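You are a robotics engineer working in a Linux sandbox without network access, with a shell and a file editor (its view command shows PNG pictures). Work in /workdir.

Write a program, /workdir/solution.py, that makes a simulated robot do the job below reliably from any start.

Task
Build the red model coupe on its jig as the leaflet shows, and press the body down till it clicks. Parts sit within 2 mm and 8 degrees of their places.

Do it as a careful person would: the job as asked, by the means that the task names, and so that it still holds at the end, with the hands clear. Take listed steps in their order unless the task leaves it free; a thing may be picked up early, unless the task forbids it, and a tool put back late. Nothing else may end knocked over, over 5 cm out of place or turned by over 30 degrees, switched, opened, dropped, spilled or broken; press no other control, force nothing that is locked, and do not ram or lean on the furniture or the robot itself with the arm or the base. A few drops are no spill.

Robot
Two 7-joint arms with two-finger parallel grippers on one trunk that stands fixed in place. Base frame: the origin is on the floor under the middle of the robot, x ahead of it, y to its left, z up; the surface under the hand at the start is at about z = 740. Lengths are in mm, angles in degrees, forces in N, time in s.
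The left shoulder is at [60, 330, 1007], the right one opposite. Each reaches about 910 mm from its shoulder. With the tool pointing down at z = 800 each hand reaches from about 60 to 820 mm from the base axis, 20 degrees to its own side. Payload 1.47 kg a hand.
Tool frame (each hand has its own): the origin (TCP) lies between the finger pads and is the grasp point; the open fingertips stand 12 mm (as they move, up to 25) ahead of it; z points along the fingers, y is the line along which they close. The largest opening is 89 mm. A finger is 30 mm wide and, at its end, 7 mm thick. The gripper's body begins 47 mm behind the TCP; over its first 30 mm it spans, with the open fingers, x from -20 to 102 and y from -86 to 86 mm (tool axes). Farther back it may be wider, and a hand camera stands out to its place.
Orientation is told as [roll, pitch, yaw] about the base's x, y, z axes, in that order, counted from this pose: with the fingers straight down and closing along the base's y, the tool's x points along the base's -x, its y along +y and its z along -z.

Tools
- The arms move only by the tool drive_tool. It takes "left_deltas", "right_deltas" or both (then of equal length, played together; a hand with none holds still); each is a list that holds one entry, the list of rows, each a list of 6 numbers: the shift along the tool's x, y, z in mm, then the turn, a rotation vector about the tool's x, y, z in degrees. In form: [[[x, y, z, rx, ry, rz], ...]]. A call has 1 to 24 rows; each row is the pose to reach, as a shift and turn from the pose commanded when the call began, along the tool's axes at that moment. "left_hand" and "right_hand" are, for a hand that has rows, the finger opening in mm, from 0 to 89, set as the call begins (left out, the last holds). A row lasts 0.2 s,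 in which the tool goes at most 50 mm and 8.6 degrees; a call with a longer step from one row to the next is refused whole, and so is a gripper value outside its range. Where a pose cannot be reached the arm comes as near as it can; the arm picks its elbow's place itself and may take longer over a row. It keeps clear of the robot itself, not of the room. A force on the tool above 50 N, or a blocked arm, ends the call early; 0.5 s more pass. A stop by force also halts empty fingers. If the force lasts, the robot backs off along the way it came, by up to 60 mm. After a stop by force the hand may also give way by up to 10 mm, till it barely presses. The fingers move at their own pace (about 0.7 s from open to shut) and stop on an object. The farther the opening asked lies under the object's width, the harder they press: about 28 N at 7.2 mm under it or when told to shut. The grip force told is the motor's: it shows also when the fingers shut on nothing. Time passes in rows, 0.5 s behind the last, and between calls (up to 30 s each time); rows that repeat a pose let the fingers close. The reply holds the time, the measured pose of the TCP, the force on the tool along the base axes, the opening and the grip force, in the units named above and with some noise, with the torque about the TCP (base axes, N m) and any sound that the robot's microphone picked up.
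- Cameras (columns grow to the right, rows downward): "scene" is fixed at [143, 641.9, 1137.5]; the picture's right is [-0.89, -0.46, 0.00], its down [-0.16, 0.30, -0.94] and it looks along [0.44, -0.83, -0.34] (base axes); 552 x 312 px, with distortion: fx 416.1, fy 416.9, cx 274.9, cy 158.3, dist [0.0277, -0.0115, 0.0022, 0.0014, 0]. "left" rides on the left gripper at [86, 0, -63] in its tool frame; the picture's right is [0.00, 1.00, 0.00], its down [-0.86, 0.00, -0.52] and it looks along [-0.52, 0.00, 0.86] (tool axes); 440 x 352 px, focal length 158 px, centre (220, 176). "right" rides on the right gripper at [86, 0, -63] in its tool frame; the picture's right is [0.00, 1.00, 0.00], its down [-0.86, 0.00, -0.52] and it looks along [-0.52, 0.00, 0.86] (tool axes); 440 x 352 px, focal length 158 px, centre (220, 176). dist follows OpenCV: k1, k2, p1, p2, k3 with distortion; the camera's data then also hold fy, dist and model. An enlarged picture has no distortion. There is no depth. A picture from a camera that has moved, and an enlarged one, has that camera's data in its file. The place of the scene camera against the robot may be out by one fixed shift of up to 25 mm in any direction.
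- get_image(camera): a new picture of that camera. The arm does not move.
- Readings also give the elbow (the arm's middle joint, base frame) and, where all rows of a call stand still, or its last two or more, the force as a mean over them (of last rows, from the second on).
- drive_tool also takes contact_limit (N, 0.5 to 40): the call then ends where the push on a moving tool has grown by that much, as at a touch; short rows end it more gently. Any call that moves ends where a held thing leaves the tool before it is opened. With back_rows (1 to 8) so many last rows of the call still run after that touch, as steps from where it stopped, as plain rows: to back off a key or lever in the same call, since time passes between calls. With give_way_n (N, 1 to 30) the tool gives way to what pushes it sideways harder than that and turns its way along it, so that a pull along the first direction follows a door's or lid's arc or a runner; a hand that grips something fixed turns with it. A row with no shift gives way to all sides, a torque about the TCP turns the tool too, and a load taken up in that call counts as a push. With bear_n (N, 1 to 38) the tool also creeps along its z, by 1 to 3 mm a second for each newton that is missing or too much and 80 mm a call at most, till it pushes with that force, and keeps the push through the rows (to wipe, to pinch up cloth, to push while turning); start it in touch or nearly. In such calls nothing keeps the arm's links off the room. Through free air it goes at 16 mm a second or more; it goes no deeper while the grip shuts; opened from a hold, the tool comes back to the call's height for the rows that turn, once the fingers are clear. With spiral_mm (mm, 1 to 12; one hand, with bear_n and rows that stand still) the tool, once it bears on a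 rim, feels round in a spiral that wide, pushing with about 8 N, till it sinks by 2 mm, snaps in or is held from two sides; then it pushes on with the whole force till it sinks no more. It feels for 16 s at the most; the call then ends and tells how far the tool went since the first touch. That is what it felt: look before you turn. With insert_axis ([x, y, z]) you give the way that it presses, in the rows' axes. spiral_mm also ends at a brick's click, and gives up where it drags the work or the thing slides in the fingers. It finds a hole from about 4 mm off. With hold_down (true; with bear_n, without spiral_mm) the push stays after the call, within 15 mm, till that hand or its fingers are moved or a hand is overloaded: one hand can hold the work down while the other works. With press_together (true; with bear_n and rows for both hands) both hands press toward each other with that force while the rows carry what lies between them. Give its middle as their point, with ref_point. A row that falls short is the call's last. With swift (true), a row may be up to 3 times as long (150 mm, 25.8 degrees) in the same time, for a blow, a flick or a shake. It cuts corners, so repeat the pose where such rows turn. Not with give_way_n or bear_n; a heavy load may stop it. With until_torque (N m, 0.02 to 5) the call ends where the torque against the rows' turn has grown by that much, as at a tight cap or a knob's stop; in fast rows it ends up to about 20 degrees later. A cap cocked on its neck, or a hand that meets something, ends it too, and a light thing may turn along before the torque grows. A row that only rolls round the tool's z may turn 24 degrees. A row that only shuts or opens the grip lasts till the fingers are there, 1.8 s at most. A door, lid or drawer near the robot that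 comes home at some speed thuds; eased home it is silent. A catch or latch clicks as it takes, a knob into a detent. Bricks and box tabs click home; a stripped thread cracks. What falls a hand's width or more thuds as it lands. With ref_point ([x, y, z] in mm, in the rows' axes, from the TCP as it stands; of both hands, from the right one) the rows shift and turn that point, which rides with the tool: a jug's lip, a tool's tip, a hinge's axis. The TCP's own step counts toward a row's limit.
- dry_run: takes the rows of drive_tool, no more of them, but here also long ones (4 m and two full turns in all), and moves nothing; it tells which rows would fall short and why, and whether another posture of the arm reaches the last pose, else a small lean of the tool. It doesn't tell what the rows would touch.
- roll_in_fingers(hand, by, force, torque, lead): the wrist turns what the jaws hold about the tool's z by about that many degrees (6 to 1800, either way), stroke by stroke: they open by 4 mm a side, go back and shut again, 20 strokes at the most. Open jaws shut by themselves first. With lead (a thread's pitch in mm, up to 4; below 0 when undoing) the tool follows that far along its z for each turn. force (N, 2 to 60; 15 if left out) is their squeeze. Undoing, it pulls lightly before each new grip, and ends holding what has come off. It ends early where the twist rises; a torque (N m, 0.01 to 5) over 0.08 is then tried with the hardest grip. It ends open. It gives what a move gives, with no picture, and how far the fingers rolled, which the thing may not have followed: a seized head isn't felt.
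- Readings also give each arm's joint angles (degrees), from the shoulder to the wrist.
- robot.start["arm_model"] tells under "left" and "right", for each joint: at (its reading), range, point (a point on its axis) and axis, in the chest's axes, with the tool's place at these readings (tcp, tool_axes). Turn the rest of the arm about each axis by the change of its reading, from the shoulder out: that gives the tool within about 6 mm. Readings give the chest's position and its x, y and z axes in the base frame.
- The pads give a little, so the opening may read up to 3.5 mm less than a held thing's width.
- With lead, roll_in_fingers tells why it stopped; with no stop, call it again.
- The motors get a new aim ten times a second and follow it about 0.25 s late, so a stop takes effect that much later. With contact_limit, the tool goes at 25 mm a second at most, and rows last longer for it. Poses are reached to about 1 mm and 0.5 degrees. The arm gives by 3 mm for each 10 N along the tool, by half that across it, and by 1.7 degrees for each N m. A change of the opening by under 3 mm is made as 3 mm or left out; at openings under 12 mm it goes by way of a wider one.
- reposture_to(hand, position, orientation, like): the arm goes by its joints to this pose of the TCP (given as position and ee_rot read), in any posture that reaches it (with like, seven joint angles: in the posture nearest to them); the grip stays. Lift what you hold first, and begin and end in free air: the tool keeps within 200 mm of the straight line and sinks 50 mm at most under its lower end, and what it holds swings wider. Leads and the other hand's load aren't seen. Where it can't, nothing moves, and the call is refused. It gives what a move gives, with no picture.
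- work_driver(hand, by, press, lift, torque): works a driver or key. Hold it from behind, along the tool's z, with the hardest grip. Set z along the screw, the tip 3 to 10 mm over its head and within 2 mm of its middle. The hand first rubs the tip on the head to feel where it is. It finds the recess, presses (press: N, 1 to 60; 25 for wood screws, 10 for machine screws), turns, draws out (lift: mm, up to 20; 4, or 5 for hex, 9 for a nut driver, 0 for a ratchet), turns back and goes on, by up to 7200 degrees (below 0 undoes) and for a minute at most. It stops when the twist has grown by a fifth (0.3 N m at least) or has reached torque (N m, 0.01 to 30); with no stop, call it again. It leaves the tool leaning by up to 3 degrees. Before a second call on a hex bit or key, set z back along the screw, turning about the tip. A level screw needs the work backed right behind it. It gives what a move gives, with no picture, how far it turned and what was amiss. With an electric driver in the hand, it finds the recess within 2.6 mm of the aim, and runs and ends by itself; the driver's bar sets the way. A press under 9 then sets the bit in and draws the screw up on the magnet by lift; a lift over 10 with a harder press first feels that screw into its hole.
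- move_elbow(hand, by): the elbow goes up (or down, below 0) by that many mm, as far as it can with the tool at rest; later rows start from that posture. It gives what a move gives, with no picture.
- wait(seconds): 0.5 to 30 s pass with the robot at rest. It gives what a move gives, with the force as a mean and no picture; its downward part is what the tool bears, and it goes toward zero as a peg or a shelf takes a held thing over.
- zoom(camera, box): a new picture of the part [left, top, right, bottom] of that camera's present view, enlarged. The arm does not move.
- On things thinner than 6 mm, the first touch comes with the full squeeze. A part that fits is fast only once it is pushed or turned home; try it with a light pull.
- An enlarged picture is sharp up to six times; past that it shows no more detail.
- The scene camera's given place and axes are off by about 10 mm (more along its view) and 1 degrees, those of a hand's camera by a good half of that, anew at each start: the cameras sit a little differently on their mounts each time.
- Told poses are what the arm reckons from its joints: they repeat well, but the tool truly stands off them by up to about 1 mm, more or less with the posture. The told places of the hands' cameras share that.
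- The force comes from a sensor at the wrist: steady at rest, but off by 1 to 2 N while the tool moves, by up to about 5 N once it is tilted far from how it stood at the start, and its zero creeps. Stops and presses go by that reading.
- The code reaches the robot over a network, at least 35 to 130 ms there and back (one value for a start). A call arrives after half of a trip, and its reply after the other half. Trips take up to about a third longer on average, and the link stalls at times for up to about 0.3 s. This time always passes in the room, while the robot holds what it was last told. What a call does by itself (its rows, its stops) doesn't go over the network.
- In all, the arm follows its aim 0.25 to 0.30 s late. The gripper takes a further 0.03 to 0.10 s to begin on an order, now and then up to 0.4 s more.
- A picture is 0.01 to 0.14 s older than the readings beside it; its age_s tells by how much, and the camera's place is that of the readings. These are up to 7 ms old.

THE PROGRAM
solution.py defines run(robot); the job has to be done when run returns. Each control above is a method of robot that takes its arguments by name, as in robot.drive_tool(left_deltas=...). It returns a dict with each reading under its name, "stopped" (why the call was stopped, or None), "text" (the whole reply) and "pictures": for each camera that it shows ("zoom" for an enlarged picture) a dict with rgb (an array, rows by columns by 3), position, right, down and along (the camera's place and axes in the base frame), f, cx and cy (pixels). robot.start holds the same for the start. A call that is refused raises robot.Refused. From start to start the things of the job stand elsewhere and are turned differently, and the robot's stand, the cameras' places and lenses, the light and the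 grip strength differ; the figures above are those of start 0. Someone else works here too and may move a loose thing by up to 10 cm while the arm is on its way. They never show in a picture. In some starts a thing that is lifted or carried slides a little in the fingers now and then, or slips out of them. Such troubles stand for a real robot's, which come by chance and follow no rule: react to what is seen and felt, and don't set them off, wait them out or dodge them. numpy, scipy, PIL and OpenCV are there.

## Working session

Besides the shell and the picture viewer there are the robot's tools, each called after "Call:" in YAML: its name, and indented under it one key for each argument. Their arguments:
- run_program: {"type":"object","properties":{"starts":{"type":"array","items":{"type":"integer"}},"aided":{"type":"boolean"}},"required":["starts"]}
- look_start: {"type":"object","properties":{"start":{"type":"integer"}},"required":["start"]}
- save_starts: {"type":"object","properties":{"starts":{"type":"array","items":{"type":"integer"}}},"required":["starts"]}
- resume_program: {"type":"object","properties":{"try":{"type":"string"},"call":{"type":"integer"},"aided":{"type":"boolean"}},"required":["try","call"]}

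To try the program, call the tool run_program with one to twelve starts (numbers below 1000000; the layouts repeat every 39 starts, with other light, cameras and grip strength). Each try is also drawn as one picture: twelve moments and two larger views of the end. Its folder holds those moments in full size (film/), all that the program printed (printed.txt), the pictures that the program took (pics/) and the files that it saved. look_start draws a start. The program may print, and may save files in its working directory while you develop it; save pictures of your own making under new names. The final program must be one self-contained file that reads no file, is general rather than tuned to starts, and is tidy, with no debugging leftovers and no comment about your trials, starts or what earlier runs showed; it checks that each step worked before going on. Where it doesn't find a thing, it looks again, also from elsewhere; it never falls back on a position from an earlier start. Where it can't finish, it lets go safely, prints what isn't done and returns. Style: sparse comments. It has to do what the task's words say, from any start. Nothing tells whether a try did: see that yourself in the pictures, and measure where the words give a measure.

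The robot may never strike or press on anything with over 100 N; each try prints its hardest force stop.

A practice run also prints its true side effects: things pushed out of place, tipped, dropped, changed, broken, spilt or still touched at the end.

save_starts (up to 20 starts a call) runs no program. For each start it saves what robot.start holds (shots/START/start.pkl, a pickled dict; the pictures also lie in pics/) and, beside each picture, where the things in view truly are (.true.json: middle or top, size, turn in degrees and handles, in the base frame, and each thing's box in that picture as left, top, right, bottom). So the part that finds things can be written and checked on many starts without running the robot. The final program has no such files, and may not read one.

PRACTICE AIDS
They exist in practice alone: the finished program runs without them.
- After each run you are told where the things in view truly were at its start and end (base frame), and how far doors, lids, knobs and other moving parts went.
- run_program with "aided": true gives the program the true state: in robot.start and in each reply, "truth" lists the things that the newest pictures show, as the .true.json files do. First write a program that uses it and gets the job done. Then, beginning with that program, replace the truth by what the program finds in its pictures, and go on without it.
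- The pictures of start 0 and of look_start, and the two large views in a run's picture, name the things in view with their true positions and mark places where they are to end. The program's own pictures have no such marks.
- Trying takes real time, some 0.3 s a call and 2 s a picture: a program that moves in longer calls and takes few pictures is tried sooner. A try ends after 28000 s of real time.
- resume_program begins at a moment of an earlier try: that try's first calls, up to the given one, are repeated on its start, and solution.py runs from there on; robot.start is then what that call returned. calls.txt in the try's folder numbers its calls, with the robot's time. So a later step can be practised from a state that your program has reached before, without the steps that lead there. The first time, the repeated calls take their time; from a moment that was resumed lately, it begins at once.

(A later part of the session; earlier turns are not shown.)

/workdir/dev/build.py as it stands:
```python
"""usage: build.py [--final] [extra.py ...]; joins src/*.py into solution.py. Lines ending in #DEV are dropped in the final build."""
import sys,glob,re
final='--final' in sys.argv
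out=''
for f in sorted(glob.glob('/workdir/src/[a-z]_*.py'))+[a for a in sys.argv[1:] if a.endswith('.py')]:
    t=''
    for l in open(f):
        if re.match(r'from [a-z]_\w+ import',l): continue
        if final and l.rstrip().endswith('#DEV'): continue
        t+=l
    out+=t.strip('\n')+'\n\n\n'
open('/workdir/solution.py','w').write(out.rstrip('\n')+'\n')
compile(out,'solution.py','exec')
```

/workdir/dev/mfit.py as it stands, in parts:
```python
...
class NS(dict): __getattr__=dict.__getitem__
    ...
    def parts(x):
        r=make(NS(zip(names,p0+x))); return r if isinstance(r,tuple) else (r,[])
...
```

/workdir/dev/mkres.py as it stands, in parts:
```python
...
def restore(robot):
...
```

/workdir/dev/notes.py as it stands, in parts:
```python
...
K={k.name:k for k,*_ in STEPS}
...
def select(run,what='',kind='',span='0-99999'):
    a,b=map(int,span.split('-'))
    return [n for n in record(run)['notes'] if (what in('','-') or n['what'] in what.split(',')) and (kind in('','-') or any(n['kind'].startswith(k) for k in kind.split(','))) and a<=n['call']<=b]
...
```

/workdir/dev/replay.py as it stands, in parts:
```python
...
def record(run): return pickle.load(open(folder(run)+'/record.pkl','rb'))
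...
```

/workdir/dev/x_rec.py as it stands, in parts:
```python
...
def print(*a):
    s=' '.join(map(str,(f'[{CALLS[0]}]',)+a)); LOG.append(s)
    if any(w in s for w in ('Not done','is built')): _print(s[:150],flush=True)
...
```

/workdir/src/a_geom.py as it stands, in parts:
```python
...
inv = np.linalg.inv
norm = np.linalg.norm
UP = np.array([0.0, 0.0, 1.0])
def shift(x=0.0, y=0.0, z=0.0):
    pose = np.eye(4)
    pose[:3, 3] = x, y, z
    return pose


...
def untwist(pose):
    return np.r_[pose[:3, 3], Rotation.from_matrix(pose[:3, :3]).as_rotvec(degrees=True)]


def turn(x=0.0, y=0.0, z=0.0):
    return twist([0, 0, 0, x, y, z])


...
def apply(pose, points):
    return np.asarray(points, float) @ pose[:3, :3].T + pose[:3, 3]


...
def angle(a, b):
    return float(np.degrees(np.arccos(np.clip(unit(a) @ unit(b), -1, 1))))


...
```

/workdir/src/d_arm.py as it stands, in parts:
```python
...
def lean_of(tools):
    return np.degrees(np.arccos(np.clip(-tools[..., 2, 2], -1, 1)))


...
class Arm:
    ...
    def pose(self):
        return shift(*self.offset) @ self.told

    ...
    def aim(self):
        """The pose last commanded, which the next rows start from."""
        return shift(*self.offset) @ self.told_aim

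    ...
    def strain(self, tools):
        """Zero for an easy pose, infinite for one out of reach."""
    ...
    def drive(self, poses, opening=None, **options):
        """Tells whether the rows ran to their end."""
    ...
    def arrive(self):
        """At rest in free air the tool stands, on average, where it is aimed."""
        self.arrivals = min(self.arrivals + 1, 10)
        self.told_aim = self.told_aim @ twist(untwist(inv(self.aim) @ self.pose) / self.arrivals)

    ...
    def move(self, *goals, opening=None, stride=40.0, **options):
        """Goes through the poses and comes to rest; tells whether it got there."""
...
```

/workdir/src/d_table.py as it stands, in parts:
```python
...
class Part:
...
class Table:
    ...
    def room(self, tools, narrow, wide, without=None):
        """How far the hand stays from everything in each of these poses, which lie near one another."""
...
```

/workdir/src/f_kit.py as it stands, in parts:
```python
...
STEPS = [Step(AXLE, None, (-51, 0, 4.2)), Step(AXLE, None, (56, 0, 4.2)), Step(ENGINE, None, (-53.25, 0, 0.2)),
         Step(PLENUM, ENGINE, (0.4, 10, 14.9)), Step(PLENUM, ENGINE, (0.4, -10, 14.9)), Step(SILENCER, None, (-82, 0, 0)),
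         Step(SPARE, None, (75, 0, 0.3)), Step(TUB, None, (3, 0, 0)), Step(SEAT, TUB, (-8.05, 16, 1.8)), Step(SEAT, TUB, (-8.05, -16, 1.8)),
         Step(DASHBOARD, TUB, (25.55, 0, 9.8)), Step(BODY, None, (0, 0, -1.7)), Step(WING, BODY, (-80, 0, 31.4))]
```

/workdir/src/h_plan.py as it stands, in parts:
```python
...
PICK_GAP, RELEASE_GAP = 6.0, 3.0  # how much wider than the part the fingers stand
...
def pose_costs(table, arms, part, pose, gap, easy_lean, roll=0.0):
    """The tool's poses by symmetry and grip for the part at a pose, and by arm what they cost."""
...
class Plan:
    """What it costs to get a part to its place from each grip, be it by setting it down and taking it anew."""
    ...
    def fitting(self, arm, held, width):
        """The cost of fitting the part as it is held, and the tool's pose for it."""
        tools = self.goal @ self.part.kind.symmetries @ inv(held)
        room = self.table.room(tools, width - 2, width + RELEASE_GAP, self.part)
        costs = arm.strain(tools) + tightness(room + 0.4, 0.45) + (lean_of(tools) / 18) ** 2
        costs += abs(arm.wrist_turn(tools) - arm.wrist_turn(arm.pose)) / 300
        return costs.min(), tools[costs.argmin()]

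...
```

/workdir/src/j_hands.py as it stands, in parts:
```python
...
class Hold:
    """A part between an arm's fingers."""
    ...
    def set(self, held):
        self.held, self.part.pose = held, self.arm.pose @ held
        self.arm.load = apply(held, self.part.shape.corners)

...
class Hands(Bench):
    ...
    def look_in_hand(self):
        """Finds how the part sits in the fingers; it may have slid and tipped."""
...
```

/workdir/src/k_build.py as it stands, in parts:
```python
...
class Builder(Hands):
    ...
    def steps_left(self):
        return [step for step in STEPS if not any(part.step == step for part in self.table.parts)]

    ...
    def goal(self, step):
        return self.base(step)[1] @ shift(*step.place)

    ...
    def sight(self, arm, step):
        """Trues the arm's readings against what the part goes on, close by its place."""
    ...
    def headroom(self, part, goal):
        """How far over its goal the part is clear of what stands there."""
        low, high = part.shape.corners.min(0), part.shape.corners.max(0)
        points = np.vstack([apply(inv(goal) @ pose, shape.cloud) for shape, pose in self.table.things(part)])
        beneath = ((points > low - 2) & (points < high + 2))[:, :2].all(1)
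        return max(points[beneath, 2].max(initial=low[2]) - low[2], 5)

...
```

View /workdir/dev/v.png

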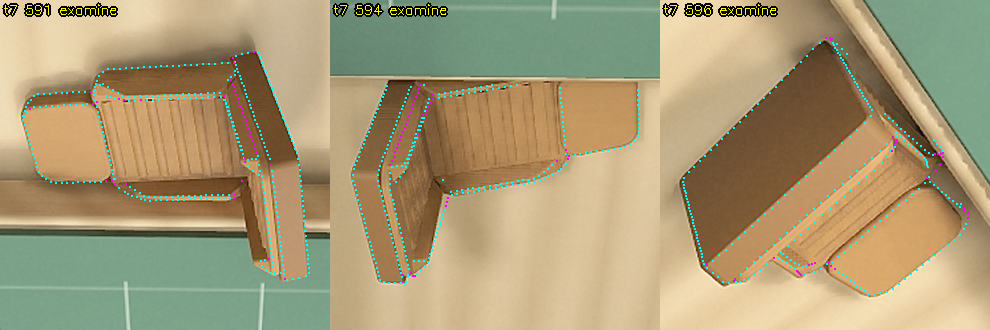

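```bash
cd /workdir/dev && cat > scene.py <<'E'
from notes import *
from k_build import *
np.set_printoptions(suppress=True,linewidth=200,precision=1,legacy='1.25')
class Fake:
    class Refused(Exception): pass
    def __init__(s,run):
        s.start=dict(record(run)['calls'][0][2]); s.start['pictures']={k:dict(p,rgb=np.zeros((352,440,3),'u1')) for k,p in s.start['pictures'].items()}
def scene(run,n):
    b=Builder(Fake(run)); t=b.table; t.jig,t.leaflet=n['jig'],n['leaflet']
    for a,(m,o,c) in zip(b.arms,n['arms']): a.mount,a.offset,a.camera_bias=m,o,c
    for k,p,s in n['others']:
        q=Part(K[k],p); q.step=None if s is None else STEPS[s]; t.parts.append(q)
    part=Part(K[n['kind']],n['pose']); t.parts.append(part)
    return b,part
E
cat > t21.py <<'E'
from scene import *
run='017_start7'; b,part=scene(run,select(run,'examine','seat')[0])
step=b.steps_left()[0]; plan=Plan(b.table,b.arms,part,b.goal(step))
grips,widths,own=part.kind.grips
tools,costs=pose_costs(b.table,b.arms,part,part.pose,PICK_GAP,45)
print(len(grips),np.isfinite(costs).sum((1,2)),np.isfinite(plan.via_table).sum(),np.isfinite(plan.direct).sum(1))
for w in sorted(set(widths)):
    m=(widths==w)&(lean_of(tools[0])<66); st=b.arms[0].strain(tools[0][m]); room=b.table.room(tools[0][m],w-2,w+6,part)
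    print(w,m.sum(),np.isfinite(st).sum(),(room>.6).sum(),(np.isfinite(st)&(room>.6)).sum(),np.isfinite(plan.via_table[m][np.isfinite(st)&(room>.6)]).sum())
print([angle(s[:3,2],UP).round() for s in part.kind.stances],[s[2,:3].round(1) for s in part.kind.stances],(plan.rest_costs.min(1)+plan.onward).min(1))
for step in STEPS[1:3]+STEPS[4:9]+STEPS[10:]:
    k=step.kind; b.table.parts=[]
    for s in STEPS[:STEPS.index(step)]:
        q=Part(s.kind,b.goal(s)); q.step=s; b.table.parts.append(q)
    p=Part(k,shift(400,0,750)); plan=Plan(b.table,b.arms,p,b.goal(step))
    print(k.name,len(k.grips[0]),[tuple(s[2,:3].round(1)) for s in k.stances],(plan.rest_costs.min(1)+plan.onward).min(1))
E
python3 t21.py
```

```text
6190 [73  0] 790 [169  75]
13.6 120 15 0 0 0
18.1 992 449 0 0 0
19.3 1208 624 115 73 0Traceback (most recent call last):
  File "/workdir/dev/t21.py", line 10, in <module>
    print([angle(s[:3,2],UP).round() for s in part.kind.stances],[s[2,:3].round(1) for s in part.kind.stances],(plan.rest_costs.min(1)+plan.onward).min(1))
           ^^^^^^^^^^^^^^^^^^^^^^^
AttributeError: 'float' object has no attribute 'round'
```

```bash
cd /workdir/dev && sed -i 's/\[angle(s\[:3,2\],UP).round() for s in part.kind.stances\],//' t21.py && python3 t21.py
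```

```text
6190 [73  0] 790 [169  75]
13.6 120 15 0 0 0
18.1 992 449 0 0 0
19.3 1208 624 115 73 0
[array([0., 0., 1.]), array([1. , 0. , 0.2]), array([ 0.,  1., -0.]), array([-0.7,  0. , -0.7]), array([-0., -1., -0.])] [1.2 inf inf inf inf]
wheel set 302 [(0.0, 0.0, 1.0), (0.0, 1.0, 0.0)] [0.2 inf]
engine 6716 [(0.0, 0.0, 1.0), (1.0, 0.0, -0.1), (0.0, 0.7, 0.7), (-1.0, 0.0, 0.2), (0.0, -0.7, 0.7), (0.0, 0.0, -1.0)] [ 0.5  7.9  1.6  7.1  1.8 17. ]
plenum 10224 [(0.0, 0.0, 1.0), (1.0, 0.0, 0.0), (0.0, 1.0, 0.0), (0.0, 0.0, -1.0)] [ 0.9  9.9 20.3 20.4]
silencer 10376 [(0.0, 0.0, 1.0), (1.0, 0.0, -0.3), (0.0, 1.0, 0.0), (-1.0, 0.0, 0.0), (0.0, -1.0, 0.0), (0.0, 0.0, -1.0)] [ 0.7 20.8  9.4  6.1  9.4 20.2]
spare wheel 6420 [(0.0, 0.0, 1.0), (0.7, 0.1, -0.7), (0.0, 0.0, -1.0)] [ 1. inf inf]
tub 6888 [(0.0, 0.0, 1.0), (1.0, 0.0, 0.0), (0.0, 1.0, 0.0), (-1.0, 0.0, 0.0), (0.0, -1.0, 0.0), (-0.1, 0.0, -1.0)] [ 0.4  5.3  8.1  5.3  8.1 15.4]
seat 6190 [(0.0, 0.0, 1.0), (1.0, 0.0, 0.2), (0.0, 1.0, -0.0), (-0.7, 0.0, -0.7), (-0.0, -1.0, -0.0)] [1.2 inf inf inf inf]
dashboard 6890 [(0.0, 0.0, 1.0), (1.0, 0.1, -0.0), (0.0, 1.0, 0.0), (-1.0, 0.0, 0.0), (0.0, -1.0, 0.0), (-0.4, 0.0, -0.9)] [ 1.3 19.2 10.6 18.6  6.9 26.7]
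body 1836 [(0.0, 0.0, 1.0), (1.0, 0.0, 0.0), (-0.0, 1.0, 0.1), (-0.7, 0.7, -0.1), (-0.0, -1.0, 0.1), (0.0, 0.0, -1.0)] [ 0.2  4.9  inf  8.3  inf 20.5]
wing 6480 [(0.0, 0.0, 1.0), (1.0, 0.0, 0.0), (0.0, 1.0, 0.0), (-1.0, 0.0, 0.0), (0.0, -1.0, 0.0), (0.0, 0.0, -1.0)] [ 0.5  7.2 10.7  5.6  8.6 23. ]
```

```bash
cd /workdir/dev && cat mkres.py x_t.py ed.py; grep -h -B2 "left the tool" ../runs/01[3-7]*/log.txt | cut -c1-90
```

```text
"""mkres.py RUN CALL: writes dev/x_state.py with restore(robot) -> (bench, part) as of the last note at or before CALL"""
from replay import *
import base64,zlib
R=record(sys.argv[1]); n=[n for n in R['notes'] if n['call']<=int(sys.argv[2])][-1]
print(n['what'],n['kind'],n['call'])
blob=base64.b64encode(zlib.compress(pickle.dumps((R.get('first') or R['calls'][0][2],{k:v for k,v in n.items() if k!='views'})))).decode()
open('/workdir/dev/x_state.py','w').write(f'''import pickle,base64,zlib
FIRST,_N=pickle.loads(zlib.decompress(base64.b64decode("{blob}")))
def restore(robot):
    now=robot.start; K={{k.name:k for k,*_ in STEPS}}
    robot.start=dict(FIRST,pictures={{k:dict(p,rgb=np.zeros((352,440,3),'u1')) for k,p in FIRST['pictures'].items()}})
    b=(globals().get('Builder') or Bench)(robot); t=b.table
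    now=robot.wait(seconds=0.5)
    for a,(m,o,c) in zip(b.arms,_N['arms']): a.mount,a.offset,a.camera_bias=m,o,c; a.read(now); a.told_aim=a.told
    t.jig,t.leaflet=_N['jig'],_N['leaflet']
    for k,p,pl in _N['others']+[(_N['kind'],_N['pose'],None)]:
        t.parts.append(Part(K[k],p)); t.parts[-1].step=None if pl is None else STEPS[pl]
    return b,t.parts[-1]
''')
def run(robot):
    b=Builder(robot); R,L=b.arms; t=b.table
    def show(w,a):
        print(w,a.side[0],a.reply['clock'],a.pose[:3,3].round(1),untwist(inv(a.aim)@a.pose).round(1),np.round(a.reply[a.side+'_joint angles']).astype(int),np.round(a.reply[a.side+'_elbow']),[l[:110] for l in a.reply["text"].split("\n") if not l.startswith(("left_", "right_", "chest", "clock")) and "joints allow" not in l])
    def rep(a,p,q7=0):
        T=tool_pose(p); be=a.bearing(T); yaw=(be+180+a.sign*q7+180)%360-180
        try:
            a.read(robot.reposture_to(hand=a.side,position=list(map(float,p)),orientation=[0,0,float(yaw)],like=[float(-a.sign*be),-20,0,125,0,75,q7]))
        except robot.Refused as e: print('refused',e); return
        a.told_aim=shift(*a.camera_bias)@tool_pose(p,yaw); show('rep',a); a.move(a.aim); show('still',a)
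    def elbow(a,by=200):
        try: a.read(robot.move_elbow(hand=a.side,by=by))
        except robot.Refused as e: print('refused',e); return
        show('elbow',a); a.move(a.aim); show('still',a)
    show('start',R); show('start',L)
    rep(L,[360,430,1000]); rep(R,[360,-430,1000])
    for p,y in (([450,0,900],-90),([600,0,900],170),([400,-250,900],120),([600,-400,900],-100),([400,20,900],-90),([367,-200,900],-110),([580,0,900],150)):
        t.travel(R,tool_pose(p,y)); show('go',R)
    elbow(R)
    t.travel(R,tool_pose([330,-440,980],160)); show('park',R)
    t.travel(R,tool_pose([450,0,900],-90)); show('go',R); elbow(R)
    t.travel(R,tool_pose([600,0,900],-90)); show('go',R); elbow(R)
    t.travel(R,tool_pose([500,-330,900],-130)); show('go',R); elbow(R)
    t.travel(R,tool_pose([600,0,950],-90)); show('go',R)
    rep(R,[360,-430,1000])
    for p,y in (([450,-100,900],90),([600,-100,900],170),([400,250,900],120),([600,300,900],-100),([400,20,900],90),([580,0,900],150)):
        t.travel(L,tool_pose(p,y)); show('go',L); elbow(L)
    rep(L,[360,430,1000],60)
def sub(f,a,b,n=1):
    p=f if f.startswith('/') else '/workdir/src/'+f; s=open(p).read()
    assert s.count(a)>=1,('missing',f,a[:70])
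    assert n!=1 or s.count(a)==1,('many',f,a[:70])
    open(p,'w').write(s.replace(a,b))
def between(f,a,b,new):
    p='/workdir/src/'+f; s=open(p).read(); i=s.index(a); j=s.index(b,i) if b else len(s)
    open(p,'w').write(s[:i]+new+s[j:])
[377] pre [-0.7 -0.2 -0. ] 0.82
[380] grip 30.0 30.1 [ 1.1 -0.4  0.4] [-0.9 -0.6 -0.2]
[382]    said ['stopped in row 4 (right hand): the held thing left the tool; the commanded
--
[645] grip 57.9 58.0 [-0.3 -0.4  0.6] [ 0.2  0.1 -0.3]
[648]   straight right [ -4.  22.   0. 110.  15.  53. 133.] [  5.  19. -10. 110.   4.  52.
[649]    said ['stopped in row 5 (right hand): the held thing left the tool; the commanded
```

```bash
cd /workdir/dev && python3 mkres.py 017_start1 302 && cat > x_t.py <<'E'
def run(robot):
    b,part=restore(robot); arm=min(b.arms,key=lambda a:norm(a.pose[:3,3]-part.middle))
    b.hold=hold=Hold(arm,part,inv(arm.pose)@part.pose); step=b.steps_left()[0]
    plan=Plan(b.table,b.arms,part,b.goal(step)); headroom=b.headroom(part,plan.goal)
    b.sight(arm,step); b.look_in_hand()
    out=[]
    for mode in ('own','bear','spiral'):
      for aside in ((1.6,0),(-1.6,0),(0,1.6),(-1.3,-1.3)):
        cost,tool=plan.fitting(arm,hold.held,hold.width); true=tool; tool=tool@shift(*aside)
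        for h in (8,5,2):
            arm.move(shift(z=headroom+h)@tool,stride=4); arm.arrive()
        f0=arm.force
        if arm.move(shift(z=-.4)@tool,stride=1,contact_limit=3): out.append(f'{mode} {aside} direct'); continue
        level=(arm.pose-tool)[2,3]; s=f'{mode} {aside} lvl {level:.1f}'
        if mode=='own':
            for r in (.6,1.1,1.6):
                for a0 in (0,120,240):
                    arm.drive([shift(*apply(turn(z=a0+a),[r,0,level-1.5]))@tool for a in (0,40,80,80)])
                    s+=f' | {(arm.pose-tool)[2,3]:.1f} {norm((arm.force-f0)[:2]):.1f} {(arm.force-f0)[2]:.1f}'
                    if (arm.pose-tool)[2,3]<level-.9: break
                else: continue
                break
            ok=arm.move(shift(z=-.4-(arm.aim-tool)[2,3])@arm.aim,stride=1,contact_limit=4)
        elif mode=='bear':
            ok=arm.drive([shift(*apply(turn(z=50*k),[.3+k*.065,0,level]))@tool for k in range(24)],bear_n=2,give_way_n=2)
        else:
            ok=arm.drive([arm.aim]*2,bear_n=3,spiral_mm=2.5,insert_axis=(-arm.aim[2,:3]).tolist())
        s+=f' -> {ok} {(arm.pose-true)[:3,3].round(1)} {(arm.force-f0).round(1)}'
        if mode!='own': s+=str([l[:170] for l in arm.reply["text"].split("\n") if not l.startswith(("left_","right_","chest","clock"))])
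        h0=hold.held; b.look_in_hand(); s+=f' slid {untwist(inv(h0)@hold.held).round(1)}'
        out.append(s)
        arm.told_aim,arm.arrivals=arm.told,0
        arm.move(shift(z=headroom+9)@true,stride=4); arm.arrive()
    _print('\n'.join(out))
E
cd .. && python3 dev/build.py dev/x_state.py dev/x_t.py dev/x_rec.py
```

```text
hand plenum 302
```

Call:
resume_program:
  try: "017_start1"
  call: 302

```text
start 1: the program ran to its end; ended at 654 s after 108 calls; force stops 0; side effects: coupe plenum is still touched; picture: runs/019_start1/film.png
truly, at the start (base frame, mm): wheel set middle [565.0, 301.0, 759.0], turned -174.0 degrees; wheel set middle [693.0, 338.0, 753.0], turned 83.0 degrees; engine block middle [627.0, 257.0, 760.0], turned 61.0 degrees; intake plenum middle [501.0, 111.0, 754.0], turned -128.0 degrees; intake plenum middle [679.0, 224.0, 754.0], turned -70.0 degrees; rear silencer middle [482.0, 159.0, 756.0], turned -107.0 degrees; spare wheel middle [475.0, -163.0, 751.0], turned 74.0 degrees; cockpit tub middle [607.0, -327.0, 755.0], turned -152.0 degrees; tan bucket seat middle [712.0, -234.0, 766.0], turned -10.0 degrees; tan bucket seat middle [648.0, -212.0, 766.0], turned -91.0 degrees; cockpit dashboard middle [494.0, -248.0, 757.0], turned 150.0 degrees; rear wing middle [734.0, -328.0, 746.0], turned 64.0 degrees; coupe body middle [692.0, 5.0, 770.0], turned -90.0 degrees; black floor pan middle [580.0, 5.0, 769.0], turned -90.0 degrees; coupe project board middle [620.0, 5.0, 753.0], turned -90.0 degrees
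truly, at the end (base frame, mm): wheel set middle [580.0, -50.0, 772.0], turned -128.0 degrees; wheel set middle [580.0, 57.0, 772.0], turned 89.0 degrees; engine block middle [581.0, 60.0, 778.0], turned -90.0 degrees; intake plenum middle [501.0, 111.0, 754.0], turned -128.0 degrees; intake plenum middle [592.0, 59.0, 789.0], turned -90.0 degrees; rear silencer middle [482.0, 159.0, 756.0], turned -107.0 degrees; spare wheel middle [475.0, -163.0, 750.0], turned 74.0 degrees; cockpit tub middle [607.0, -327.0, 755.0], turned -153.0 degrees; tan bucket seat middle [712.0, -234.0, 766.0], turned -10.0 degrees; tan bucket seat middle [648.0, -213.0, 766.0], turned -91.0 degrees; cockpit dashboard middle [494.0, -248.0, 757.0], turned 150.0 degrees; rear wing middle [734.0, -328.0, 746.0], turned 64.0 degrees; coupe body middle [692.0, 5.0, 770.0], turned -90.0 degrees; black floor pan middle [580.0, 5.0, 769.0], turned -90.0 degrees; coupe project board middle [620.0, 5.0, 753.0], turned -90.0 degrees; coupe leaflet middle [882.0, 49.0, 873.0], turned -90.0 degrees
own (1.6, 0) lvl 3.5 | 3.4 0.7 3.4 | 3.5 0.8 3.1 | 3.4 0.5 3.6 | 3.5 0.9 3.4 | 3.4 0.8 3.3 | 3.6 0.6 4.0 | 3.4 0.6 3.3 | 3.4 1.1 3.1 | 3.6 0.9 3.9 -> True [ 3.5 -1.4  3.4] [-0.4 -0.3  6. ] slid [-0.   0.1 -0.1  0.5  0.2 -0.1]
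own (-1.6, 0) direct
own (0, 1.6) lvl 3.4 | 3.4 0.7 3.1 | 3.4 0.8 3.2 | 3.4 1.1 3.5 | 3.5 1.0 3.3 | 3.2 0.8 3.0 | 3.4 1.3 3.3 | 3.3 0.8 3.0 | 1.8 1.3 0.0 -> True [-1.7 -1.7 -0.1] [0.1 1.  0. ] slid [ 0.   0.   0.1 -0.1 -0.   0.1]
own (-1.3, -1.3) lvl 3.4 | 3.4 0.4 2.5 | 3.3 1.1 3.5 | 3.3 1.3 4.0 | 3.3 0.4 3.6 | 3.4 0.9 3.3 | 3.4 0.7 3.1 | 3.4 1.4 3.7 | 3.4 0.9 4.1 | 1.9 0.5 -0.1 -> True [-0.9  0.7 -0.4] [ 0.4 -0.4  0.5] slid [-0.   0.1  0.1  0.1  0.  -0.1]
bear (1.6, 0) lvl 3.7 -> True [2.1 1.7 2.9] [-0.6 -0.5  0.1]["left joints allow a turn about the tool's z of: [230.0, -180.0]"] slid [-0.   0.   0.  -0.   0.1 -0.2]
bear (-1.6, 0) direct
bear (0, 1.6) lvl 3.5 -> True [ 0.1 -0.2 -0.7] [-0.1  0.7 -0.8]["left joints allow a turn about the tool's z of: [230.0, -180.0]"] slid [ 0.   0.   0.1  0.  -0.   0. ]
bear (-1.3, -1.3) lvl 3.0 -> True [-1.3  1.5 -1.4] [-1.1 -3.3  0.6]["left joints allow a turn about the tool's z of: [230.0, -180.0]"] slid [ 0.  -0.   0.  -0.1 -0.   0. ]
spiral (1.6, 0) lvl 3.5 -> True [ 2.4 -1.8  3.8] [0.5 1.1 3.2]["left joints allow a turn about the tool's z of: [230.0, -180.0]", 'the left tool went since the first touch: [-0.5, -1.9, 0.0]'] slid [-0.   0.   0.   0.1  0.1 -0.1]
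spiral (-1.6, 0) direct
spiral (0, 1.6) lvl 5.2 -> False [-1.3 -0.6  0.1] [-0.7  0.7  0.9]["left joints allow a turn about the tool's z of: [230.0, -180.0]", 'the left tool went since the first touch: [-1.4, 1.4, -5.1]', 'stopped in row 2 (left hand): it sank and bears again, or is held from two sides; the commanded pose is now the measured one'] slid [-0.5 -0.5 -1.8 -1.2 -0.2  0.1]
spiral (-1.3, -1.3) direct
```

```bash
cd /workdir/dev && cat > st2.py <<'E'
import re,glob,numpy as np,sys,collections
np.set_printoptions(suppress=True,linewidth=200,precision=2)
D=collections.defaultdict(list)
num=lambda s:[float(x) for x in re.findall(r'-?\d+\.?\d*',s)]
for f in glob.glob(f'/workdir/runs/{sys.argv[1]}*/log.txt'):
    n=0
    for l in open(f):
        l=l.split('] ',1)[1]
        if l.startswith('====='): k=l[6:].strip(); n=0
        if l.startswith('sight'): s=num(l); n+=1; h=None
        if l.startswith('hand') and n and h is None: h=num(l)
        if l.startswith('miss') and n==1:
            m=num(l)
            if m[3]<1.8 or k=='body': D[k].append((s[2],h[2],m[3],m[9]))
A=[]
for k,v in D.items():
    v=np.array(v); print(k,len(v),'sight z, hand z, miss z, fz',v.mean(0),v.std(0))
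    if k!='body': A+=list(v-v.mean(0))
A=np.array(A); print(np.linalg.lstsq(A[:,:2],A[:,2:],rcond=None)[0])
E
python3 st2.py 017
```

```text
wheel set 16 sight z, hand z, miss z, fz [0.21 0.06 0.28 1.19] [0.37 1.05 0.39 0.99]
engine 8 sight z, hand z, miss z, fz [ 0.04  0.74 -0.01  0.74] [0.28 1.76 0.29 0.83]
plenum 16 sight z, hand z, miss z, fz [ 0.47  0.53 -0.81  0.22] [0.64 2.05 0.79 0.58]
silencer 6 sight z, hand z, miss z, fz [-0.48 -0.18  0.22  1.27] [0.33 0.56 0.39 0.94]
spare wheel 6 sight z, hand z, miss z, fz [-0.5  -0.28  0.25  1.67] [0.52 0.31 0.24 0.74]
tub 6 sight z, hand z, miss z, fz [-0.13  0.02  0.33  1.12] [0.15 0.13 0.19 1.22]
seat 9 sight z, hand z, miss z, fz [ 0.14 -0.34  0.3   0.81] [0.2  0.43 0.37 0.81]
dashboard 4 sight z, hand z, miss z, fz [0.05 0.   0.58 2.08] [0.27 0.47 0.39 1.49]
body 4 sight z, hand z, miss z, fz [0.   0.05 1.27 3.03] [0.   0.3  0.25 0.65]
wing 4 sight z, hand z, miss z, fz [ 0.15 -0.18  0.18  1.3 ] [0.32 0.29 0.15 1.32]
[[ 0.04 -0.17]
 [-0.02 -0.16]]
```

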